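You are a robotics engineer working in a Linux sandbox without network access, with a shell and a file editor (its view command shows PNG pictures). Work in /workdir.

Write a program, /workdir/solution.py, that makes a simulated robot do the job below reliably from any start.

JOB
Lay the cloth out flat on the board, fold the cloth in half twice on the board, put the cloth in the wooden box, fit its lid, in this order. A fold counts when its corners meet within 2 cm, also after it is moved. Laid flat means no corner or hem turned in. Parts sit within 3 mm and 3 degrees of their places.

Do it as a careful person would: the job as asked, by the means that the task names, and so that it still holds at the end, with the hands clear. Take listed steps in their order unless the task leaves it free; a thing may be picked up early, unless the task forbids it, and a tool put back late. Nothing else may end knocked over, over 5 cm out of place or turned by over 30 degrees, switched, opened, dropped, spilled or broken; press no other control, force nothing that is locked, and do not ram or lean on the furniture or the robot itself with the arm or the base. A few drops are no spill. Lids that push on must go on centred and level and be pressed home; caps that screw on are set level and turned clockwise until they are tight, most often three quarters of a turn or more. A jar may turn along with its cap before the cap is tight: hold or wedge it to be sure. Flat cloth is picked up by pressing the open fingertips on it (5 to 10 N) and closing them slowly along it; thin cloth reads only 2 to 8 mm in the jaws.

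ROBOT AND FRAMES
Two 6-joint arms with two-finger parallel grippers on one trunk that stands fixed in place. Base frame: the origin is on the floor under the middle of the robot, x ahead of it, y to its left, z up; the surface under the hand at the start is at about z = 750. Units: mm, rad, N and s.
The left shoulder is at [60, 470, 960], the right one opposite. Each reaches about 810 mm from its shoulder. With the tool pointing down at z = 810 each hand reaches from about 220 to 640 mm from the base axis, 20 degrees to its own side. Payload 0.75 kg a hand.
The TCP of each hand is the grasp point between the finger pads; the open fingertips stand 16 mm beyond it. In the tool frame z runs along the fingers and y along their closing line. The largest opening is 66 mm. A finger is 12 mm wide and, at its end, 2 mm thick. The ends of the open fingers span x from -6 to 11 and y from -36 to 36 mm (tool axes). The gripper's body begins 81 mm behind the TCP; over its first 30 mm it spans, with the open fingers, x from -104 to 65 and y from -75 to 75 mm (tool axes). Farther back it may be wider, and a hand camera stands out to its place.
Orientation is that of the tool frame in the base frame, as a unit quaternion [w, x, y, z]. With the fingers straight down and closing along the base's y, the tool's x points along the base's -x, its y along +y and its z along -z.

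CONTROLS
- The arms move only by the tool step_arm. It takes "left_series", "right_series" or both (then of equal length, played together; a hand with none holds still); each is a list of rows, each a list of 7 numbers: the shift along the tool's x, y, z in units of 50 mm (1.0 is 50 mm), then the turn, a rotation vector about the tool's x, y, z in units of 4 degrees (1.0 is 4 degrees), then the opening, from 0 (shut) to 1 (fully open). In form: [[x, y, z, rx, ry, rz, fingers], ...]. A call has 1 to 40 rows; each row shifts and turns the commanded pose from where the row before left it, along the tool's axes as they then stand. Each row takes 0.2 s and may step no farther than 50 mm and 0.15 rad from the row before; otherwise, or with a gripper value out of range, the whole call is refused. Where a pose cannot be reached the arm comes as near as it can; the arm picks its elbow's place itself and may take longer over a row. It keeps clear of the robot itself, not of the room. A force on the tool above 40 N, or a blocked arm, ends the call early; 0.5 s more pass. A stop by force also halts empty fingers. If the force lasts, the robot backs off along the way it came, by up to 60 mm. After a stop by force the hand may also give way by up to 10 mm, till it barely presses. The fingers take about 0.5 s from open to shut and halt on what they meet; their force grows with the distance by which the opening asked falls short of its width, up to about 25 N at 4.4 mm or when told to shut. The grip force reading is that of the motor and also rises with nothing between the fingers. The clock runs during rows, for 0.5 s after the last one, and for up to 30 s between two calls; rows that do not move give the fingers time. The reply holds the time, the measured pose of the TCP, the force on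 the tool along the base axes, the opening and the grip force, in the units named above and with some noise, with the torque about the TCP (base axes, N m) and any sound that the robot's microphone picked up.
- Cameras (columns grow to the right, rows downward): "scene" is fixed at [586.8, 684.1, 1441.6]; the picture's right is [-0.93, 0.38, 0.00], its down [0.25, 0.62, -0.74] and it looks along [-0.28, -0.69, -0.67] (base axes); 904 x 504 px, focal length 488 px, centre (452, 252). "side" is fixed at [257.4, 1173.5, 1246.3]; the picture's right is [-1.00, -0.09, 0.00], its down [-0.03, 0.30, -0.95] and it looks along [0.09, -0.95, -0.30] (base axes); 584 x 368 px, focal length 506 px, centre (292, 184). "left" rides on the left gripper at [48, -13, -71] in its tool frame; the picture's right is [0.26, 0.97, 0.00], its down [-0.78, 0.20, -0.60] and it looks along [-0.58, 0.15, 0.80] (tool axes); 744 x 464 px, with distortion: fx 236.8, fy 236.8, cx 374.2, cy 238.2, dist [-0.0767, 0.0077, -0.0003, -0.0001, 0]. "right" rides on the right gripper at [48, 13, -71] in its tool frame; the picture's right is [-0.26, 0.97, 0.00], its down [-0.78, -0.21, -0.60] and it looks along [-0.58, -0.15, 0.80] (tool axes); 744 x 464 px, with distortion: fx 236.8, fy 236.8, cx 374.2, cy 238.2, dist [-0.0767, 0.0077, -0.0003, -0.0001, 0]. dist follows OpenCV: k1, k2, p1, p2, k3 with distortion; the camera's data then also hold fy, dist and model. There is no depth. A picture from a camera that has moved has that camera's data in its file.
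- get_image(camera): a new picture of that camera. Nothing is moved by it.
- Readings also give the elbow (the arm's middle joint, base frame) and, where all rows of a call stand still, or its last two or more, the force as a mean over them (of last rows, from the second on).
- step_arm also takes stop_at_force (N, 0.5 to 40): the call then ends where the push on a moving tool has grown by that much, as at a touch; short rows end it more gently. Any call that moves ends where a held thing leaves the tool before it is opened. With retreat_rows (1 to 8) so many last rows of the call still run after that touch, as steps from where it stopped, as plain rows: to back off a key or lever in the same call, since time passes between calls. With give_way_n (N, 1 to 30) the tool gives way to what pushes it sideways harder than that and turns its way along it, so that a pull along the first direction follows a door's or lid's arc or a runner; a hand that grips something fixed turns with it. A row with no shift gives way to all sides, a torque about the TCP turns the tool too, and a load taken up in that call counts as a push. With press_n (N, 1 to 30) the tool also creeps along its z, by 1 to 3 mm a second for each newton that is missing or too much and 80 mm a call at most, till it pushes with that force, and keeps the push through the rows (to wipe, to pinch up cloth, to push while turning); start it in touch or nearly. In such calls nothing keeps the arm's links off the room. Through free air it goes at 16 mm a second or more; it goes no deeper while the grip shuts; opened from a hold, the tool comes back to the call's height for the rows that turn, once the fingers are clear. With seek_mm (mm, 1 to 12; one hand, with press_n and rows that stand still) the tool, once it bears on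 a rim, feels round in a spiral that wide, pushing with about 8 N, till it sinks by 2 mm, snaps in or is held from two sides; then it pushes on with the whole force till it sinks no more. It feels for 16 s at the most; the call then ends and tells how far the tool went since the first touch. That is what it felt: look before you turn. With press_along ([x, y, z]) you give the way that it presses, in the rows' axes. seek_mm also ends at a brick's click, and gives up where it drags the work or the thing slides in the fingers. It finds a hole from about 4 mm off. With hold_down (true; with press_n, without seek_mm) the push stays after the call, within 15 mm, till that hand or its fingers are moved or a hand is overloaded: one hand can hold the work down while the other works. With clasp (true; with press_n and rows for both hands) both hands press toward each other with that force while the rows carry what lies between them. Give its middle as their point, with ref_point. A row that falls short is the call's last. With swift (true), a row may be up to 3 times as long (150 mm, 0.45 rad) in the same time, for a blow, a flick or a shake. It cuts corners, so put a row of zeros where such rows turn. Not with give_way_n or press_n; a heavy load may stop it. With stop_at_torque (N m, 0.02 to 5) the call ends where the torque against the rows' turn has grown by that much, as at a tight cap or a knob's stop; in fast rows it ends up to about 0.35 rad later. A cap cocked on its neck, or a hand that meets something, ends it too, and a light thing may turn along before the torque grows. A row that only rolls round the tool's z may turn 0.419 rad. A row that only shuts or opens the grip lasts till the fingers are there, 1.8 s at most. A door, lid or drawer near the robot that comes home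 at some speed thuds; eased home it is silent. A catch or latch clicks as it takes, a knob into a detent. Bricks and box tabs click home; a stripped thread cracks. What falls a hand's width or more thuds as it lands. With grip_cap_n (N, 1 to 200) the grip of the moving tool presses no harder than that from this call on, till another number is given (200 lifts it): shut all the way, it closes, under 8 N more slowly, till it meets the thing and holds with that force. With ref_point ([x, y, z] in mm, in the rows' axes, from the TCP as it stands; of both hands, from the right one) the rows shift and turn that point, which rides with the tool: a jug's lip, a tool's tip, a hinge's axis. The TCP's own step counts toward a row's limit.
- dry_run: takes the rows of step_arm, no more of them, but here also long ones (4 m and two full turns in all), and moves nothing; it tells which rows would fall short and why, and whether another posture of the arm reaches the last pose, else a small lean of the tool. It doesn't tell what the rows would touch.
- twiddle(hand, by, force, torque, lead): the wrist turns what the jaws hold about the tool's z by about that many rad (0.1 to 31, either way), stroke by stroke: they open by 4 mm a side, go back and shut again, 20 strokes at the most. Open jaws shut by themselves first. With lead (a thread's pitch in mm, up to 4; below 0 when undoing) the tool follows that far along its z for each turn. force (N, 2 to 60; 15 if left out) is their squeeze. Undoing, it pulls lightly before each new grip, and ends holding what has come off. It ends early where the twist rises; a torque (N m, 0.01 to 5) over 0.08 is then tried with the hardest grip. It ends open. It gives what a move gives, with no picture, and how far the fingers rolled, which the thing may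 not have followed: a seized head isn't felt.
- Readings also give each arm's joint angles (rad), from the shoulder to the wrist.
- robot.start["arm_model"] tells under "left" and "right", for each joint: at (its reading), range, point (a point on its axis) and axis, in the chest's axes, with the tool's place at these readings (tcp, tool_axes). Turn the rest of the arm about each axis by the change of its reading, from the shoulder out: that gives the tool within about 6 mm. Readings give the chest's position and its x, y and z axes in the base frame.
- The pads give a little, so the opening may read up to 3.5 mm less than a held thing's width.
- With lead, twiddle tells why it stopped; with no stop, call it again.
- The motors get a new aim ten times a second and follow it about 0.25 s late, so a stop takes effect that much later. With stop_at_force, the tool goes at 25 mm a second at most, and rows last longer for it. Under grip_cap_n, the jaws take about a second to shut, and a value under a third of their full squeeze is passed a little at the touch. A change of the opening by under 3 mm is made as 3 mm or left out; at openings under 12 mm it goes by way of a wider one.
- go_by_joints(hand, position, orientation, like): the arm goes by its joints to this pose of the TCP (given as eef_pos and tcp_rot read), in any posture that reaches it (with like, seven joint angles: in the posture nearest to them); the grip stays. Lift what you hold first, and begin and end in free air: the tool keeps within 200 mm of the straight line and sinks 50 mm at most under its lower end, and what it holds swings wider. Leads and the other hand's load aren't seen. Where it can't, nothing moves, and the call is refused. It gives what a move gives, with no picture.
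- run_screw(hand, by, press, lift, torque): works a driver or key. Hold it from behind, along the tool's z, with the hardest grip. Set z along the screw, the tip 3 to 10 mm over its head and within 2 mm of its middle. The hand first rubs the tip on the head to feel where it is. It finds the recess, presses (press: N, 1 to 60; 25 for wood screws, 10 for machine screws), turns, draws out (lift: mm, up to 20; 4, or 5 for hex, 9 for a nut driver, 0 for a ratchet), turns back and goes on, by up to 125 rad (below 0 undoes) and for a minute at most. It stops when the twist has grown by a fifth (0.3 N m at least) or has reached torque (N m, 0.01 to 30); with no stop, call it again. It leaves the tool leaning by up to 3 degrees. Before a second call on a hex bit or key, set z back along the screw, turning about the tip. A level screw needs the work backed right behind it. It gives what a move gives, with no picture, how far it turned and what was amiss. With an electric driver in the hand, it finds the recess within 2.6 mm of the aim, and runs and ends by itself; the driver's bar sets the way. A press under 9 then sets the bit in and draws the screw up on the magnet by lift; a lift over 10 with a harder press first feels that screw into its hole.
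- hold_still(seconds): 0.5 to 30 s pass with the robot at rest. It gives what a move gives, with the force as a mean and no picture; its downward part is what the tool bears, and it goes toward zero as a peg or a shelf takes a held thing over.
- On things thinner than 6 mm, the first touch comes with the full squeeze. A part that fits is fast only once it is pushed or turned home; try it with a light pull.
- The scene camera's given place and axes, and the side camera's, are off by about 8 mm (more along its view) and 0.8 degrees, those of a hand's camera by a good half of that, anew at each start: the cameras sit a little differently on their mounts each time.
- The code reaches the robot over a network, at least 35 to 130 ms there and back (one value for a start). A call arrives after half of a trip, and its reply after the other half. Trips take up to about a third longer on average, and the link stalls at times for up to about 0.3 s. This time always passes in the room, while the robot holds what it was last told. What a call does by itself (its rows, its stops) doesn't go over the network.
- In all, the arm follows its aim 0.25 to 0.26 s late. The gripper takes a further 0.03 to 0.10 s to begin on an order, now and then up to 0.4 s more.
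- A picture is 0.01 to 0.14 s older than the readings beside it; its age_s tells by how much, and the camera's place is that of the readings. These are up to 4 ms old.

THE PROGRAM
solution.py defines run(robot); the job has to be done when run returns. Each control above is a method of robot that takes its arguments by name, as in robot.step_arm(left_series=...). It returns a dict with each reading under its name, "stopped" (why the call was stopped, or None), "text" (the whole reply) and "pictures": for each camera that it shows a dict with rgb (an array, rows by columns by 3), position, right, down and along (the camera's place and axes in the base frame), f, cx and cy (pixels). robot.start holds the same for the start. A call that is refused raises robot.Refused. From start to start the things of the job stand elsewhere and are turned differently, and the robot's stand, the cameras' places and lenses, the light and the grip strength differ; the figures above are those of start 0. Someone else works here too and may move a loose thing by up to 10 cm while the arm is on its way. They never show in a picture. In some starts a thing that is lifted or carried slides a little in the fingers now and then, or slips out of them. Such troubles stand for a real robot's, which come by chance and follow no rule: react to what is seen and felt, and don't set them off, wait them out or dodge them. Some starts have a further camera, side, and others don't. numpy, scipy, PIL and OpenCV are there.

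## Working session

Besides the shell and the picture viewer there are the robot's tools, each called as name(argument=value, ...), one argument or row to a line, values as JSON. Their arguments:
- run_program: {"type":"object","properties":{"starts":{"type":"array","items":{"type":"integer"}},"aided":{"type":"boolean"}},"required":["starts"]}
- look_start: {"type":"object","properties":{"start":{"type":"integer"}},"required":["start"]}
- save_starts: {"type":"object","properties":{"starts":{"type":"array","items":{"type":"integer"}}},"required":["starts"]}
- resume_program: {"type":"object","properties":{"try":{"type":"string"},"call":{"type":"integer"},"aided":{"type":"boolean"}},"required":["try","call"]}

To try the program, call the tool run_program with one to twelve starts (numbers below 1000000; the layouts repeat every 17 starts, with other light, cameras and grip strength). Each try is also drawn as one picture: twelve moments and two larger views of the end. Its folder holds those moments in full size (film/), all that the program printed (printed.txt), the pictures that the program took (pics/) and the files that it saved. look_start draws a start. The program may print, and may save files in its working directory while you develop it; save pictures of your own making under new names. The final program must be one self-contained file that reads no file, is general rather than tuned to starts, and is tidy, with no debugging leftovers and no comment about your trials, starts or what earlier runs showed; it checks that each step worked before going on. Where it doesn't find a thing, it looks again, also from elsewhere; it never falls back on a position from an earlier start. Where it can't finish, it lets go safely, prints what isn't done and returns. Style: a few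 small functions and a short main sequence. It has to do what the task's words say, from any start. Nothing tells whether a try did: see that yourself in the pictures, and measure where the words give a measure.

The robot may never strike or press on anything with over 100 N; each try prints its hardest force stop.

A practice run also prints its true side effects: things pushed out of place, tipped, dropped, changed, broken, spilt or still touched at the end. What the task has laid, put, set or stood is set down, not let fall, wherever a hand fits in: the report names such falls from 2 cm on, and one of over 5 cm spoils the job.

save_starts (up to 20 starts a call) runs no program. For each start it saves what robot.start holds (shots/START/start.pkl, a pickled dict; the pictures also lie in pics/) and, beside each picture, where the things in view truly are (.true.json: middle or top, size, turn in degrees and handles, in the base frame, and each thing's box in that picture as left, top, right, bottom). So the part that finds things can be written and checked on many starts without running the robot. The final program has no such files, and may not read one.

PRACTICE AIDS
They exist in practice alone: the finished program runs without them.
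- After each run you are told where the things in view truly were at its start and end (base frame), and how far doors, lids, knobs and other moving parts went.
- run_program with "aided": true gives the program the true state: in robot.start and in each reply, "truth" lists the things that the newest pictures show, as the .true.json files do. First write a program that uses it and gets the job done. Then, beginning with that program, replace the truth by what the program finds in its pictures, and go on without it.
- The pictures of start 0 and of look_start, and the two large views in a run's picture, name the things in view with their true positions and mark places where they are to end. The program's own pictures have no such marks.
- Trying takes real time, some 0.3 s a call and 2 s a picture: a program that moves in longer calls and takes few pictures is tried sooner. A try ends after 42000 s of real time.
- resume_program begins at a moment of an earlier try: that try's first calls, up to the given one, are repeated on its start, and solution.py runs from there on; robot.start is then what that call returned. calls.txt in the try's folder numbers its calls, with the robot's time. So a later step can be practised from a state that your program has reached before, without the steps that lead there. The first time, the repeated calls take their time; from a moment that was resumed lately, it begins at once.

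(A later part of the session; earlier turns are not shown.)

```bash
cd /workdir && cat src/e_sight.py
```

```text
# ---------------------------------------------------------------- seeing the cloth

def largest_part(mask):
    parts = ndimage.label(mask)[0]
    return parts == np.bincount(parts.ravel(), minlength=2)[1:].argmax() + 1


class Cloth:
    """The cloth as seen from above: a level grid with its footprint."""

    PITCH = 2.0

    def __init__(self, views, around, board, half=300):
        self.points = ground(np.r_[around[:2], board.centre[2] + 2], 0, half, self.PITCH)
        shown = np.array([view.shows(self.points) for view in views])
        colours = np.array([view.colours(view.pixels(self.points)) for view in views])
        pale = np.array([self.pale(view, seen, board) for view, seen in zip(views, colours)])
        allowed = (self.points[..., 0] > 150) | (abs(self.points[..., 1]) > 680)
        allowed &= (abs((self.points - board.centre) @ turn(UP * board.yaw)) < (280, 590, 9)).all(-1)
        largest = largest_part(ndimage.binary_opening((pale | ~shown).all(0) & pale.any(0) & allowed, np.ones((3, 3))))
        self.mask = ndimage.binary_fill_holes(ndimage.binary_closing(largest, np.ones((3, 3))))
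        self.whole = ndimage.binary_erosion(shown.any(0), iterations=3)[self.mask].all()
        self.cells = self.points[self.mask]
        self.share = len(self.cells) * (self.PITCH / CLOTH) ** 2
        self.roomy = (self.points - board.centre) @ heading(board.yaw + QUARTER) > 10 - BOARD / 2
        self.raised = pale.any(0) & ~pale.all(0) & shown.all(0)

    @staticmethod
    def pale(view, colours, board):
        """Which colours are neither blue like the table nor as dark or as yellow as the board."""
        brown = view.colours(view.pixels(ground(*board, BOARD / 2 - 6, 6)))
        brown = brown[(warmth(brown) > .33) & (brown[..., 0] > np.maximum(1.17 * brown[..., 1], 70))]
        brown = np.median(brown, 0) if len(brown) > 200 else (130, 100, 75)
        red, green, blue = np.moveaxis(colours / brown, -1, 0)
        warm = warmth(colours) > -.12
        lit = (blue > 1.25) & (green < .96 * blue)
        shaded = (blue > .8) & (green < 1.02 * blue) & (red < .9 * green) & (red > .63 * blue)
        return ndimage.binary_closing(warm & (lit | shaded) & (blue > .58 * ndimage.maximum_filter(blue * warm, 7)))

    def at(self, layer, points):
        cells = (np.asarray(points) - self.points[0, 0])[..., :2] / self.PITCH
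        return ndimage.map_coordinates(layer.astype(float), np.moveaxis(cells, -1, 0), order=1)

    def corner(self, first, second):
        """Where the edges meet that face these two ways."""
        if self.share < .01:
            raise Trouble("the cloth is not where it was")
        inner = self.cells[(self.cells @ (first + second)).argmax()] - 32 * (first + second)
        steps, band = np.arange(.5, 60)[:, None, None], np.arange(-20, 21, 4)[:, None]
        return inner + sum(way * np.median(self.at(self.mask, inner + steps * way + band * other).sum(0))
                           for way, other in permutations((first, second)))

    def frame(self):
        """The rectangle around the cloth: its middle, its yaw, and its depth and width."""
        middle, sizes, angle = cv2.minAreaRect(self.cells[:, :2].astype(np.float32))
        quarters = -round(angle / 90)
        return np.r_[middle, self.cells[0, 2]], angle * DEG + quarters * QUARTER, np.roll(sizes, quarters)

    def axes(self):
        """The ways ahead and to the left along the sides of the cloth."""
        return turn(UP * self.frame()[1]).T[:2]

    def outer_corners(self):
        """The corners of the cloth as a rectangle: far left, near left, near right and far right."""
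        way, across = self.axes()
        return np.array([self.corner(way * out, across * side) for out, side in ((1, 1), (-1, 1), (-1, -1), (1, -1))])

    def sides(self):
        """The lengths of its far, left, near and right sides."""
        corners = self.outer_corners()
        return length(corners - np.roll(corners, 1, 0))

    def bluntness(self):
        """How far the cloth stays back from each of its outer corners."""
        return length(self.cells - self.outer_corners()[:, None]).min(1)

    def tips(self):
        """The tips of the outline, likeliest first. The cloth's own corners are sharp, low and far out."""
        def around(layer, radius):
            disc = length(ground(np.zeros(3), 0, radius, self.PITCH)) < radius
            return cv2.filter2D(layer.astype(float), -1, disc / disc.sum())

        blunt = np.where(self.mask, around(self.mask, 30), 1)
        odds = 6.7 - 26 * blunt - 6 * around(self.raised, 36) + length(self.points - self.cells.mean(0)) / 65
        peaks = (odds == ndimage.maximum_filter(odds, 25)) & (blunt < .45) & self.roomy
        tips = [Corner(place, bearing(self.cells[length(self.cells - place) < 45].mean(0) - place), chance, broad)
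                for place, chance, broad in zip(self.points[peaks], expit(odds[peaks]), blunt[peaks] > P['broad'])]
        return sorted(tips, key=lambda tip: -tip.merit)

    def square_corners(self):
        """The places where the outline is most like a right angle, the best first."""
        line = np.arange(-21, 70, self.PITCH)
        wedge, found = np.float32(np.minimum.outer(line, line) > 0), []
        for yaw in np.arange(0, 360, 4) * DEG:
            points = ground(self.cells.mean(0), yaw, 300, self.PITCH)
            misfit = cv2.matchTemplate(np.float32(self.at(self.mask, points)), wedge, cv2.TM_SQDIFF) / wedge.size
            found += [Corner(points[i + 10:i + 12, j + 10:j + 12].mean((0, 1)), yaw + QUARTER / 2, 1 - misfit[i, j])
                      for i, j in np.argwhere((misfit == ndimage.minimum_filter(misfit, 31)) & (misfit < .07))]
        found.sort(key=lambda corner: -corner.merit)
        return [corner for k, corner in enumerate(found)
                if all(length(corner.place - better.place) > 50 for better in found[:k])]


def lookout(arm, centre, scale=1.0):
    """A pose from which this hand's camera sees the surroundings of centre, clear of the fingers."""
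    for back, off in product(range(190, 600, 50), (90, 75, 60, 45)):
        yaw, lean = -arm.side * off * DEG, np.arctan2(back + 160, 440) - 22 * DEG
        tip = centre + (UP * 370 - heading(yaw) * back) * scale
        rot = pointing(yaw, lean) @ turn(UP * arm.side * 10 * DEG)
        if arm.reaches(tip, rot):
            return Step(tip, rot, 1.0)
    raise Trouble(f"the {arm.name} hand cannot look at {np.round(centre)}")


def survey(rig, centre):
    """Lift the hands and take a picture of centre with each of them."""
    if any(arm.holding for arm in rig.arms):
        let_go(rig)
    rig.move({arm: [rig.rise(arm), lookout(arm, centre), Step()] for arm in rig.arms})
    return [rig.look(arm) for arm in rig.arms]


def find_cloth(rig, expected):
    """Look for the cloth where it is expected, then all along the table."""
    for centre in (expected, *(place_on(rig.board, 0, left) for left in (0, 360, -250))):
        for _ in range(2):
            cloth = Cloth(survey(rig, centre), centre, rig.board)
            if cloth.share < .07:
                break
            if cloth.whole:
                return cloth
            centre = cloth.cells.mean(0)
        else:
            return cloth
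    raise Trouble("the cloth is not in view")
```

```bash
cd /workdir && cat tmp/m2.py; python tmp/m2.py 118 | cut -c1-190 | head -90
```

```text
"""m2.py RUNS: corner offsets by layer (bottom FR, NR, NL, top FL) at each check"""
exec(open('/workdir/dev/off.py').read()); import re
for d in sorted(glob.glob(f'runs/{sys.argv[1]}_start*')):
    order=None; out=[]; last=None
    L=open(d+'/printed.txt').read().split('\n')
    flat=None
    for l in L:
        m=re.search(r'(\[\[[-\d, \[\]]+\]\]) open=',l)
        if not m: continue
        c=np.array(eval(m[1][m[1].rfind('[['):]),float)
        if ' flat? ' in l or 'DO slide' in l: flat=c
        if ' tent ' in l and flat is not None:
            k=flat-flat.mean(0); order=[int((k[:,:2]@w).argmax()) for w in ((1,-1),(-1,-1),(-1,1),(1,1))]; out.append('\n   ')
        if order and (' check ' in l or 'in box' in l):
            c=c[order]; f=lambda v:'(%d %d %d)'%tuple(v)
            tag='F1' if 'check 157.5 315' in l else 'TU' if 'check 315' in l else 'F2' if 'check' in l else 'BOX'
            if tag in('F1','TU'): out.append(f'{tag} r{f(c[1]-c[0])} l{f(c[2]-c[3])}')
            else: out.append(f'{tag} '+''.join(f(x-c[0]) for x in c[1:])+f'={max(length(a-b) for a,b in combinations(c,2)):.0f}')
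    if len(out)>1: print(d[5:],*out[1:])
118_start48 F1 r(5 0 2) l(-1 3 1) 
    F1 r(5 13 4) l(-8 8 13) TU r(-13 9 5) l(-8 -8 12) F2 (-12 9 2)(-2 3 1)(-6 5 5)=15 BOX (-18 14 0)(-4 7 0)(-14 9 5)=23 F2 (-18 14 0)(-4 7 0)(-14 9 5)=23 
    F1 r(12 2 -1) l(3 -1 12)
118_start49 F1 r(3 -3 3) l(-5 -2 1) TU r(1 3 3) l(1 -4 1) F2 (1 1 2)(-15 7 1)(-8 4 2)=17 BOX (-1 -2 1)(-14 0 -1)(-15 -1 1)=15 F2 (-1 -2 1)(-14 0 -1)(-15 -1 1)=15
118_start50 F1 r(-7 5 1) l(-2 5 0) TU r(-8 -5 1) l(-4 -3 1) F2 (-5 -3 1)(-7 16 0)(-1 9 0)=19 BOX (-4 -10 1)(-10 6 3)(-15 6 6)=20 F2 (-4 -10 1)(-10 6 3)(-15 6 6)=20 
    F1 r(-5 -3 9) l(-2 -6 7)
118_start51 F1 r(-11 -8 -1) l(2 -18 16)
118_start52 F1 r(0 -4 1) l(12 -12 6) 
    F1 r(0 -4 1) l(5 1 1) TU r(3 0 2) l(1 3 1) F2 (2 0 2)(-3 -1 5)(1 -8 4)=9 BOX (-4 1 4)(-13 -8 5)(-13 -12 6)=19 F2 (-4 1 4)(-13 -8 5)(-13 -12 6)=19
118_start53 F1 r(4 0 15) l(0 3 1) TU r(-2 4 15) l(-2 0 2) F2 (-2 5 3)(1 4 7)(2 -5 19)=20 
    F1 r(-10 -1 1) l(3 0 7) TU r(1 -11 2) l(3 4 3) F2 (1 -5 2)(-3 0 8)(-2 -6 11)=13 BOX (-2 -6 2)(-7 6 4)(-12 5 8)=16 F2 (-2 -6 2)(-7 6 4)(-12 5 8)=16
118_start54 F1 r(-5 -2 1) l(3 -8 5) 
    
    F1 r(5 -11 4) l(5 -13 8)
118_start56 
    F1 r(0 6 3) l(-10 4 1) TU r(-7 7 0) l(-4 -11 3) F2 (-6 5 0)(-11 10 1)(-8 13 3)=16 BOX (-3 1 0)(-17 2 3)(-21 4 4)=22 F2 (-3 1 0)(-17 2 3)(-21 4 4)=22
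118_start57 F1 r(1 4 3) l(-2 2 1) TU r(-4 5 2) l(-1 -4 1) F2 (-3 3 1)(0 -4 5)(1 -5 7)=11 BOX (-3 0 1)(11 -16 7)(3 -15 8)=22 F2 (-3 0 1)(11 -16 7)(3 -15 8)=22 
    F1 r(7 -1 6) l(11 -10 0)
118_start58 F1 r(-3 -3 6) l(-3 -5 6) 
    F1 r(-4 5 21) l(18 -1 1)
118_start59 F1 r(-10 47 0) l(6 -1 2) TU r(-46 -12 0) l(-2 4 2) F2 (-45 -14 2)(-16 15 7)(-3 -9 11)=47 
    F1 r(-5 5 5) l(-4 -4 2) TU r(-1 -2 6) l(4 -6 3) F2 (-1 -4 1)(0 5 3)(3 5 5)=11 BOX (-4 -2 3)(-9 4 6)(-13 5 9)=17 BOX (-5 -3 2)(-10 3 5)(-13 4 9)=16 F2 (-5 -3 2)(-10 3 5)(-13 4 9)=16
118_start60 F1 r(-1 -1 5) l(4 -4 3) TU r(0 1 4) l(4 3 1) F2 (1 2 2)(0 6 5)(9 -1 4)=11 
    F1 r(2 2 3) l(7 5 3) TU r(-3 2 0) l(-3 4 2) F2 (-2 3 2)(6 -3 2)(6 -17 9)=23 
    F1 r(-5 -7 5) l(9 -5 -2) TU r(7 0 4) l(5 11 -3) F2 (6 -1 0)(3 9 13)(13 -7 6)=20
```

```bash
cd /workdir && cat tmp/n0.py tmp/n1.py; cat dev/spy.py; cat mk.py
```

```text
"""collect close-ups with the survey cloth before them"""
exec(open('/workdir/dev/off.py').read())
out=[]
for d in sorted(glob.glob(f'runs/{sys.argv[1]}_start*')):
    V=list(raw_views(d[5:],lambda v:v['where'].endswith(('survey/look','check_fold/look','settle/look_down/look'))))
    for i,v in enumerate(V):
        if 'check_fold' in v['where']:
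            j=i
            while 'check_fold' in V[j]['where']: j-=1
            box='settle' in V[j]['where']; S=V[j-(2 if box else 1):j+1]
            C=Cloth([view_of(s) for s in S],np.array(v['T']['cloth']['centre']),board_of(v),200 if box else 300)
            side=1 if box or v['cam']=='left' else -1; a,b=C.axes()
            v.update(kind='B' if box else 'F1' if C.share>.38 else 'F2',place=C.outer_corners()[0 if side>0 else 3],a=a,b=b*side); out.append(v)
pickle.dump(out,open(f'tmp/cu{sys.argv[1]}.pkl','wb')); print(len(out))
"""n1.py RUN kinds: gap estimator tiles"""
exec(open('/workdir/dev/off.py').read())
s=open('/workdir/src/i_main.py').read(); exec(s[:s.index('def check_fold')].replace('return length(corners - corners[:, None]).max()','return corners,outer,cloth'))
ims=[];L=[];E=[]
for v in sum((pickle.load(open(f,'rb')) for f in sorted(glob.glob(f'tmp/cu{sys.argv[1]}.pkl'))),[]):
    if v['kind'] not in sys.argv[2]: continue
    view=view_of(v); c=corners_of(v); B=board_of(v); cen=v['place']; near=c[length(c-cen)<110]
    R,dot,C=corner_gap(view,B,cen,v['a'],v['b'])
    f=lambda P:max([int(length(a-b)) for a,b in combinations(P,2)] or [0]); E.append(f(R)-f(near))
    if len(sys.argv)>3 and abs(E[-1])<int(sys.argv[3]): continue
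    cen=cen-(v['a']+v['b'])*22
    pts=ground(cen,B.yaw+np.pi,54,.6); im=bgr(view.colours(view.pixels(pts))); m=C.at(C.mask,pts)>.5; im[m&~ndimage.binary_erosion(m,border_value=1)]=(0,220,220)
    def mark(q,col):
        q2=view.place+(q-view.place)*(cen[2]-view.place[2])/(q[2]-view.place[2])
        u=(((q2-cen)@turn(UP*(B.yaw+np.pi)))[:2]+54)/.6
        cv2.circle(im,(int(u[1]),int(u[0])),2,col,-1)
    for q in near: mark(q,(255,0,0))
    for q in [*R,dot]: mark(q,(0,200,0))
    ims.append(im); L.append(f"{v['d'][-2:]} {v['kind']} {v['n']} t{f(near)}/{f(near[:,:2])} e{f(R)}")
print(len(ims),np.mean(E),np.std(E),sorted(E)); tiles(ims,9,L,1.0)
import pickle, time, sys
np.set_printoptions(precision=1, suppress=True, linewidth=220)
class Spy:
    """dev wrapper: logs each call"""
    def __init__(s,robot):
        s.r=robot; s.Refused=robot.Refused; s.start=dict(robot.start); s.T={}; s.n=0; s.t0=time.time(); s.rig=None; s.log=open('log.txt','w'); s.pk=open('views.pkl','wb'); s.t=0; s.marks={}
        s.start['pictures']=dict(s.start.get('pictures',{})); s.note(s.start); s.st=None
        if STATES and s.start['time_s']>0: _,_,s.n,s.st=min(STATES,key=lambda x:abs(x[1]-s.start['time_s'])+('board' in s.T and 9*length(np.subtract(x[0],s.T['board']['top']))))
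        for h in ('left','right'):
            if h not in s.start['pictures']: s.start['pictures'][h]=s.get_image(camera=h)['pictures'][h]
    def note(s,r):
        for t in r.get('truth',[]): s.T[t['name']]=t
    def where(s):
        f=sys._getframe(2); o=[]
        while f and f.f_code.co_name!='run':
            if f.f_code.co_name not in('move','picture','<listcomp>','<dictcomp>','call','main','pack_cloth','fold_twice','close_box'): o.append(f.f_code.co_name)
            f=f.f_back
        return '/'.join(o[::-1])
    def cloth(s):
        t=s.T.get('cloth'); return f"{np.array(t['own_corners']).astype(int).tolist()} open={t['lies_open']} top={t['top_z']}" if t else ''
    def corners(s): return np.array(s.T['cloth']['own_corners'])
    def state(s):
        g=s.rig; return dict(err={a.name:a.error.tolist() for a in (g.left,g.right)},mount={a.name:[m.tolist() for m in a.mount] for a in (g.left,g.right)},scene=g.scene_error.tolist(),board=g.board and [g.board.centre.tolist(),float(g.board.yaw)],arms=[a.name for a in g.arms])
    def get_image(s,camera):
        r=s.r.get_image(camera=camera); s.n+=1; s.note(r); w=s.where(); print(s.n,'pic',camera,w,file=s.log,flush=True)
        if s.rig and s.rig.board:
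            p=dict(r['pictures'][camera]); p['rgb']=cv2.imencode('.jpg',p['rgb'],[1,97,cv2.IMWRITE_JPEG_SAMPLING_FACTOR,cv2.IMWRITE_JPEG_SAMPLING_FACTOR_444])[1]
            pickle.dump(dict(n=s.n,cam=camera,where=w,pic=p,q={a.name:a.joints for a in (s.rig.left,s.rig.right)},w={a.name:a.width for a in (s.rig.left,s.rig.right)},T=dict(s.T),state=s.state()),s.pk); s.pk.flush()
        return r
    def __getattr__(s,name):
        def call(**k):
            r=getattr(s.r,name)(**k); s.n+=1; s.note(r); s.t=r.get('time_s',s.t); o=f"{s.n} {name if name!='step_arm' else ''} {s.where()} t={s.t} {r.get('stopped') or ''}"
            for a in (s.rig.left,s.rig.right):
                if (a.name+'_series' in k or k.get('hand')==a.name) and name!='dry_run':
                    a.read(r); o+=f"\n     {a.name[0]} {a.pose()[0]} e={a.pose()[0]-a.goal.tip} F={r[a.name+'_force']} w={a.width} g={a.squeeze} lean={np.arcsin(-a.pose()[1][2,0])/DEG:.0f} tilt={np.arcsin(a.pose()[1][2,1])/DEG:.1f} face={wrap(bearing(a.pose()[1][:,1])-QUARTER)/DEG:.0f}"
            x=[l for l in r.get('text','').split('\n') if l.strip() and not l.startswith(('left_','right_','time_s','chest','truth','stopped','left joints','right joints','stops so'))]
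            if x: o+='\n     TEXT '+' | '.join(x)[:300]
            d=s.gap()
            if d<45: o+=f'\n     NEAR {d:.0f}'
            c=s.cloth()
            if c!=s.marks.get('c'): o+='\n     cloth '+c; s.marks['c']=c
            for x in r:
                if 'sound' in x or 'heard' in x: o+=f'\n     {x} {r[x]}'
            print(o,file=s.log,flush=True); return r
        return call
    def gap(s):
        P=[]
        for a in (s.rig.left,s.rig.right):
            t,R=a.pose(); w=t-R[:,2]*HAND; e=a.shoulder+turn(UP*a.joints[0])@turn(Y*a.joints[1])@UPPER_ARM
            P.append(np.vstack([t+Arm.BODY@R.T,np.linspace(t,w,6),np.linspace(w,e,8)]))
        return length(P[0][:,None]-P[1]).min()
    def nearest(s,p):
        c=s.corners()+s.rig.board.centre-s.T['board']['top']; return (p-c[length(c-p).argmin()]).round()
    def in_hand(s,a):
        c=s.corners()+s.rig.board.centre-s.T['board']['top']; t,R=a.pose(); return ((c[length(c-t)<120]-t)@R).astype(int).tolist()
    def offsets(s):
        c=s.corners(); return 'OFF '+str(sorted(int(length(a-b)) for a,b in combinations(c,2) if length(a-b)<150))
    def both(s,tag,only=None):
        A=only or [a for a in s.rig.arms if a.pose()[0][1]<500]
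        for a in A: s.rig.look(a)
        if only: return s.say(*tag)
        s.rig.scene(); s.say(tag,[(a.width,a.pose()[0].round()) for a in A])
    def inspect(s,cloth):
        rig=s.rig; mid,yaw,size=cloth.frame(rig.board.yaw); C=cloth.outer_corners(rig.board.yaw)
        def over(arm,p,face,H=230):
            rot=pointing(face,-4*DEG); return arm.step_to(p+UP*H-rot@arm.mount[0],rot,1.0)
        def shots(P):
            rig.park([a for a in rig.arms if a not in P]); rig.move({a:[p,Step()] for a,p in P.items()}); [rig.look(a) for a in P]
        with suppress(Trouble):
            if size.min()>250:
                for l,r in ((0,3),(1,2)): shots({rig.left:over(rig.left,C[l],yaw-QUARTER),rig.right:over(rig.right,C[r],yaw+QUARTER)})
            elif size[1]>250: shots({rig.left:over(rig.left,C[1],yaw-QUARTER),rig.right:over(rig.right,C[2],yaw+QUARTER)})
            elif size[0]>250:
                for k in (2,3): shots({rig.right:over(rig.right,C[k],yaw+QUARTER)})
            else:
                shots({rig.right:rig.right.step_to(C[3]-heading(yaw+1.3)*25+UP*35,pointing(yaw+1.3,40*DEG),1.0)})
    def say(s,*a):
        print(f'#{s.n} t={s.t} real={time.time()-s.t0:.0f}',*a,s.cloth(),flush=True); print('##',*a,file=s.log,flush=True)
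def attach(spy,rig):
    spy.rig=rig; globals()["SAY"]=spy.say
    STATE=spy.st
    if STATE:
        for a in (rig.left,rig.right):
            a.error=np.array(STATE['err'][a.name]); a.mount=tuple(np.array(m) for m in STATE['mount'][a.name]); a.goal=Step(*a.pose()); a.opening=0.0 if a.squeeze>2 else min(1.,a.width/66)
        rig.scene_error=np.array(STATE['scene']); rig.board=Square(np.array(STATE['board'][0]),STATE['board'][1]); rig.arms=[a for a in rig.arms if a.name in STATE['arms']]
    return rig
#!/usr/bin/env python3
"""mk.py exp.py [try/call ...]: src/*.py + spy + exp -> solution.py (states of the calibration taken from those tries)"""
import sys,glob,pickle,py_compile,os,re
os.chdir('/workdir')
def views(d):
    f=open(f'/workdir/runs/{d}/views.pkl','rb')
    while True:
        try: yield pickle.load(f)
        except EOFError: return
if __name__=='__main__':
    S=[]
    for a in sys.argv[2:]:
        d,c=a.split('/'); v=next(views(d)); T=[float(m[2]) for m in re.finditer(r'^(\d+) .* t=([\d.]+)',open(f'runs/{d}/log.txt').read(),re.M) if int(m[1])<=int(c)]
        S.append((v['T']['board']['top'],T[-1] if T else 0,int(c),v['state']))
    open('solution.py','w').write(''.join(open(f).read() for f in sorted(glob.glob('src/*.py')))+f'\nSTATES={S!r}\n'+open('dev/spy.py').read()+''.join(open(f).read() for f in sys.argv[1].split('+')))
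    py_compile.compile('solution.py',doraise=True); os.system('date')
```

```bash
cd /workdir && cat dev/off.py; cat src/c_view.py; python tmp/n1.py 118 F2B
```

```text
"""offline helpers: load src + rebuild views"""
import sys,glob,pickle; sys.path.insert(0,'/workdir')
import mk
from mont import mont
exec(''.join(open(f).read() for f in sorted(glob.glob('/workdir/src/*.py'))))
np.set_printoptions(precision=1,suppress=True,linewidth=200)
def arm_of(v,name):
    a=Arm.__new__(Arm); a.name=name; a.side=1 if name=='left' else -1; a.shoulder=np.array([60.,470*a.side,960]); s=v['state']
    a.error=np.array(s['err'][name]); a.mount=tuple(np.array(m) for m in s['mount'][name]); a.joints=v['q'][name]; a.width=v['w'][name]; return a
def pic_of(v):
    p=dict(v['pic']); p['rgb']=cv2.imdecode(p['rgb'],1); return developed(p)
def view_of(v):
    p=pic_of(v)
    if v['cam']=='scene':
        e=np.array(v['state']['scene']); return View(p,p['position']+e[:3],turn(e[3:])@camera_axes(p))
    return arm_of(v,v['cam']).view(p)
def board_of(v): b=v['state']['board']; return Square(np.array(b[0]),b[1])
def corners_of(v):
    T=v['T']; return np.array(T['cloth']['own_corners'])+board_of(v).centre-np.array(T['board']['top'])
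def bgr(c): return np.ascontiguousarray(np.clip(c,0,255).astype(np.uint8)[...,::-1])
def tiles(ims,cols,labels=None,k=1,out='/workdir/tmp/a.png'):
    ims=[cv2.resize(i,None,fx=k,fy=k,interpolation=cv2.INTER_AREA if k<1 else cv2.INTER_LINEAR) for i in ims]
    if labels:
        for i,l in zip(ims,labels): cv2.putText(i,str(l),(3,14),0,.45,(0,255,255),1,cv2.LINE_AA)
    while len(ims)%cols: ims.append(ims[0]*0)
    cv2.imwrite(out,np.vstack([np.hstack(ims[i:i+cols]) for i in range(0,len(ims),cols)]))
def top(v,half=190,pitch=.8,cen=None,mark=True):
    V=view_of(v); c=corners_of(v); B=board_of(v)
    if cen is None: cen=np.array(v['T']['cloth']['centre'])+B.centre-v['T']['board']['top']; cen[2]=B.centre[2]+2
    im=bgr(V.colours(V.pixels(ground(cen,0,half,pitch))))
    for i,p in enumerate(c):
        q=((p-cen)[:2]+half)/pitch
        if mark: cv2.circle(im,(int(q[1]),int(q[0])),2,(255,0,0),-1); cv2.putText(im,str(i),(int(q[1])+3,int(q[0])-3),0,.4,(0,200,0),1)
    return im
def show(C,v,half=220,p=1.2):
    B=board_of(v); cen=C.cells.mean(0); im=top(v,half,p,cen); f=lambda x:tuple(int(k) for k in (((x-cen)[:2]+half)/p)[::-1])
    for x in C.points[C.mask&~ndimage.binary_erosion(C.mask)]: cv2.circle(im,f(x),0,(0,255,0),-1)
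    for c in C.tips()[:7]: cv2.line(im,f(c.place),f(c.place+heading(c.inward)*25),(0,0,255),1); cv2.putText(im,f'{c.chance:.2f}'[1:],f(c.place+heading(c.inward)*25),0,.45,(0,0,0),2)
    return im
def surveys(d):
    V=[v for v in mk.views(d) if v['where'].endswith('survey/look')]
    return list(zip(V[0::2],V[1::2]))
def cloth_of(P): return Cloth([view_of(v) for v in P],np.array(P[0]['T']['cloth']['centre']),board_of(P[0]))

def raw_views(d,want=lambda v:True):
    """like mk.views, with the exact pictures"""
    import re
    N=[int(m[1]) for m in re.finditer(r'^(\d+) pic ',open(f'/workdir/runs/{d}/log.txt').read(),re.M)]
    F=sorted(glob.glob(f'/workdir/runs/{d}/pics/*.png'),key=lambda f:int(f.split('/')[-1].split('_')[0]))[-len(N):]; F=dict(zip(N,F))
    for v in mk.views(d):
        if want(v):
            if F.get(v['n'],'').endswith(v['cam']+'.png'): v['pic']['rgb']=cv2.imencode('.png',cv2.imread(F[v['n']])[...,::-1])[1]
            v['d']=d; yield v
def all_views(runs,want):
    for d in sorted(glob.glob(f'/workdir/runs/{runs}_start*')): yield from raw_views(d.split('/')[-1],want)
# ---------------------------------------------------------------- pictures

def camera_axes(picture):
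    axes = np.column_stack([picture[key] for key in ("right", "down", "along")])
    return Rotation.from_matrix(axes).as_matrix()


def developed(picture):
    return dict(picture, smooth=cv2.GaussianBlur(picture["rgb"].astype(np.float32), (0, 0), .7) + 4)


def warmth(colours):
    """Clearly positive on wood and on the board, clearly negative on the blue table."""
    return np.log(colours[..., 0] / colours[..., 2])


class View:
    """A picture with the place, axes and lens of its camera."""

    def __init__(self, picture, place, axes, lens_error=(0, 0, 0), fingers=-np.outer(UP, [1, 1, 1])):
        self.image, self.place, self.axes, self.fingers = picture["smooth"], place, axes, fingers
        self.focal = np.array([picture["f"], picture.get("fy", picture["f"])]) * (1 + lens_error[0])
        self.middle = np.array([picture["cx"], picture["cy"]]) - .5 + lens_error[1:]
        self.distortion = np.array(picture.get("dist", np.zeros(5)), float)

    def pixels(self, points):
        seen = (points - self.place) @ self.axes
        x, y = np.moveaxis(seen[..., :2] / np.maximum(seen[..., 2:], 1.0), -1, 0)
        k1, k2, p1, p2, k3 = self.distortion
        r2 = np.minimum(x * x + y * y, 9)
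        scale = 1 + r2 * (k1 + r2 * (k2 + r2 * k3)) + 2 * (p1 * y + p2 * x) * (r2 < 9)
        return np.stack([x * scale + p2 * r2, y * scale + p1 * r2], -1) * self.focal + self.middle

    def colours(self, pixels):
        """Colours at a 2-D array of pixels; black outside the picture."""
        pixels = np.clip(pixels, -9, 4000).astype(np.float32)
        return cv2.remap(self.image, pixels, None, cv2.INTER_LINEAR, borderValue=(4, 4, 4))

    def shows(self, points):
        """Whether points are in the picture, and before the open fingers or between them."""
        pixels = self.pixels(points)
        inside = (pixels > 2) & (pixels < np.array(self.image.shape[1::-1]) - 3)
        free = (points - self.place) @ self.fingers > 0
        return inside.all(-1) & (free[..., 0] | free[..., 1:].all(-1))


def slab_outline(square, size, height, eye):
    """Points on the outline of a square slab as seen from eye, and the outline's direction there."""
    points, ways = [], []
    for out in (heading(square.yaw + k * QUARTER) for k in range(4)):
        middle, way = square.centre + out * size / 2, np.cross(UP, out)
        middle = middle - UP * height * ((eye - middle) @ out > 0)
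        points += [middle + way * size * share for share in np.linspace(-.46, .46, 24)]
        ways += [way] * 24
    return np.array(points), np.array(ways)


def find_edges(view, points, ways, reach):
    """Where brown first gives way to blue across an expected outline: found, pixels, normals."""
    pixels = view.pixels(points)
    along = view.pixels(points + ways) - pixels
    normals = along[:, ::-1] * [-1, 1] / (length(along)[:, None] + 1e-9)
    offsets = np.arange(-reach - 3, reach + 3.1, .5)
    colours = view.colours(pixels[:, None] + offsets[:, None] * normals[:, None])
    warm, tint = warmth(colours), colours[..., 0] - colours[..., 2]
    crossing = (warm[:, :-12] > .3) & (warm[:, 12:] < -.17)
    crossing &= np.arange(crossing.shape[1]) < crossing.argmax(1)[:, None] + 12
    fall = (tint[:, 4:-8] - tint[:, 8:-4]) * crossing
    first = fall.argmax(1)
    profile = np.take_along_axis(tint, first[:, None] + np.arange(13), 1)
    brown = np.clip((profile - profile[:, -1:]) / (profile[:, :1] - profile[:, -1:] + 1e-6), 0, 1)
    shift = offsets[first] + (brown.sum(1) - .5) / 2
    return fall.max(1) > 3, pixels + shift[:, None] * normals, normals


def fit_outlines(model, size, reaches, extra=lambda: ()):
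    """Fit the size unknowns of model, which gives (view, points, ways) for each picture.

    The unknowns are in units of their expected spread. Gives them and the edge points that agree.
    """
    def misses(x):
        return np.concatenate([((view.pixels(points) - pixels) * normals).sum(1)[found]
                               for (view, points, _), (found, pixels, normals) in zip(model(x), edges)])

    def cost(x):
        miss = misses(x) * 8 / reach
        return np.r_[np.sign(miss) * np.sqrt(np.log1p(miss ** 2)), extra(), x]

    x = np.zeros(size)
    for reach in reaches:
        edges = [find_edges(*outline, reach) for outline in model(x)]
        x = least_squares(cost, x, max_nfev=12).x
    return x, int((abs(misses(x)) < 1.5).sum())


def ground(centre, yaw, half, pitch):
    """A level grid of points; its first index runs along yaw and its second to the left of that."""
    line = np.arange(-half, half + 1, pitch, dtype=float)
    return centre + line[:, None, None] * heading(yaw) + line[:, None] * heading(yaw + QUARTER)


def find_square(view, around, half, size, allowed=lambda points: True):
    """The square of this size that is most brown within and most blue around, and its score."""
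    best, inner = (-np.inf, None), int(size / 5) | 1
    for yaw in np.arange(0, 90, 3) * DEG:
        points = ground(around, yaw, half, 5)
        colours = view.colours(view.pixels(points))
        brown = (warmth(colours) > .3) & (colours[..., 0] > 1.12 * colours[..., 1]) & allowed(points)
        blue = (warmth(colours) < -.17).astype(float)
        rim = [ndimage.uniform_filter(blue, n) * n * n for n in (inner + 6, inner)]
        score = ndimage.uniform_filter(brown - blue, inner) + .5 * (rim[0] - rim[1]) / (12 * inner + 36)
        if score.max() > best[0]:
            best = score.max(), Square(points.reshape(-1, 3)[score.argmax()], yaw)
    return best


def fingertip_pixels(views, expected):
    """The inner end of each open finger: the peak of what stays colourless in all these pictures."""
    colour = np.mean([np.ptp(view.image, axis=2) for view in views], 0)
    parts = ndimage.label(colour < .45 * np.median(colour[:150]))[0]
    across = (expected[1] - expected[0]) / length(expected[1] - expected[0])
    found = []
    for (column, row), inward in zip(expected.astype(int) - 45, (across, -across)):
        window = parts[row:row + 90, column:column + 90]
        finger = np.argwhere(window == np.bincount(window.ravel(), minlength=2)[1:].argmax() + 1)[:, ::-1]
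        if not len(finger):
            return None
        found.append(finger[(finger @ (across[::-1] * [1, -1] + .7 * inward)).argmax()] + (column, row))
    return np.array(found)


21 -3.5238095238095237 7.371883829918515 [-20, -13, -12, -11, -11, -8, -8, -6, -4, -4, -4, -3, -1, -1, 1, 2, 2, 3, 5, 9, 10]
```

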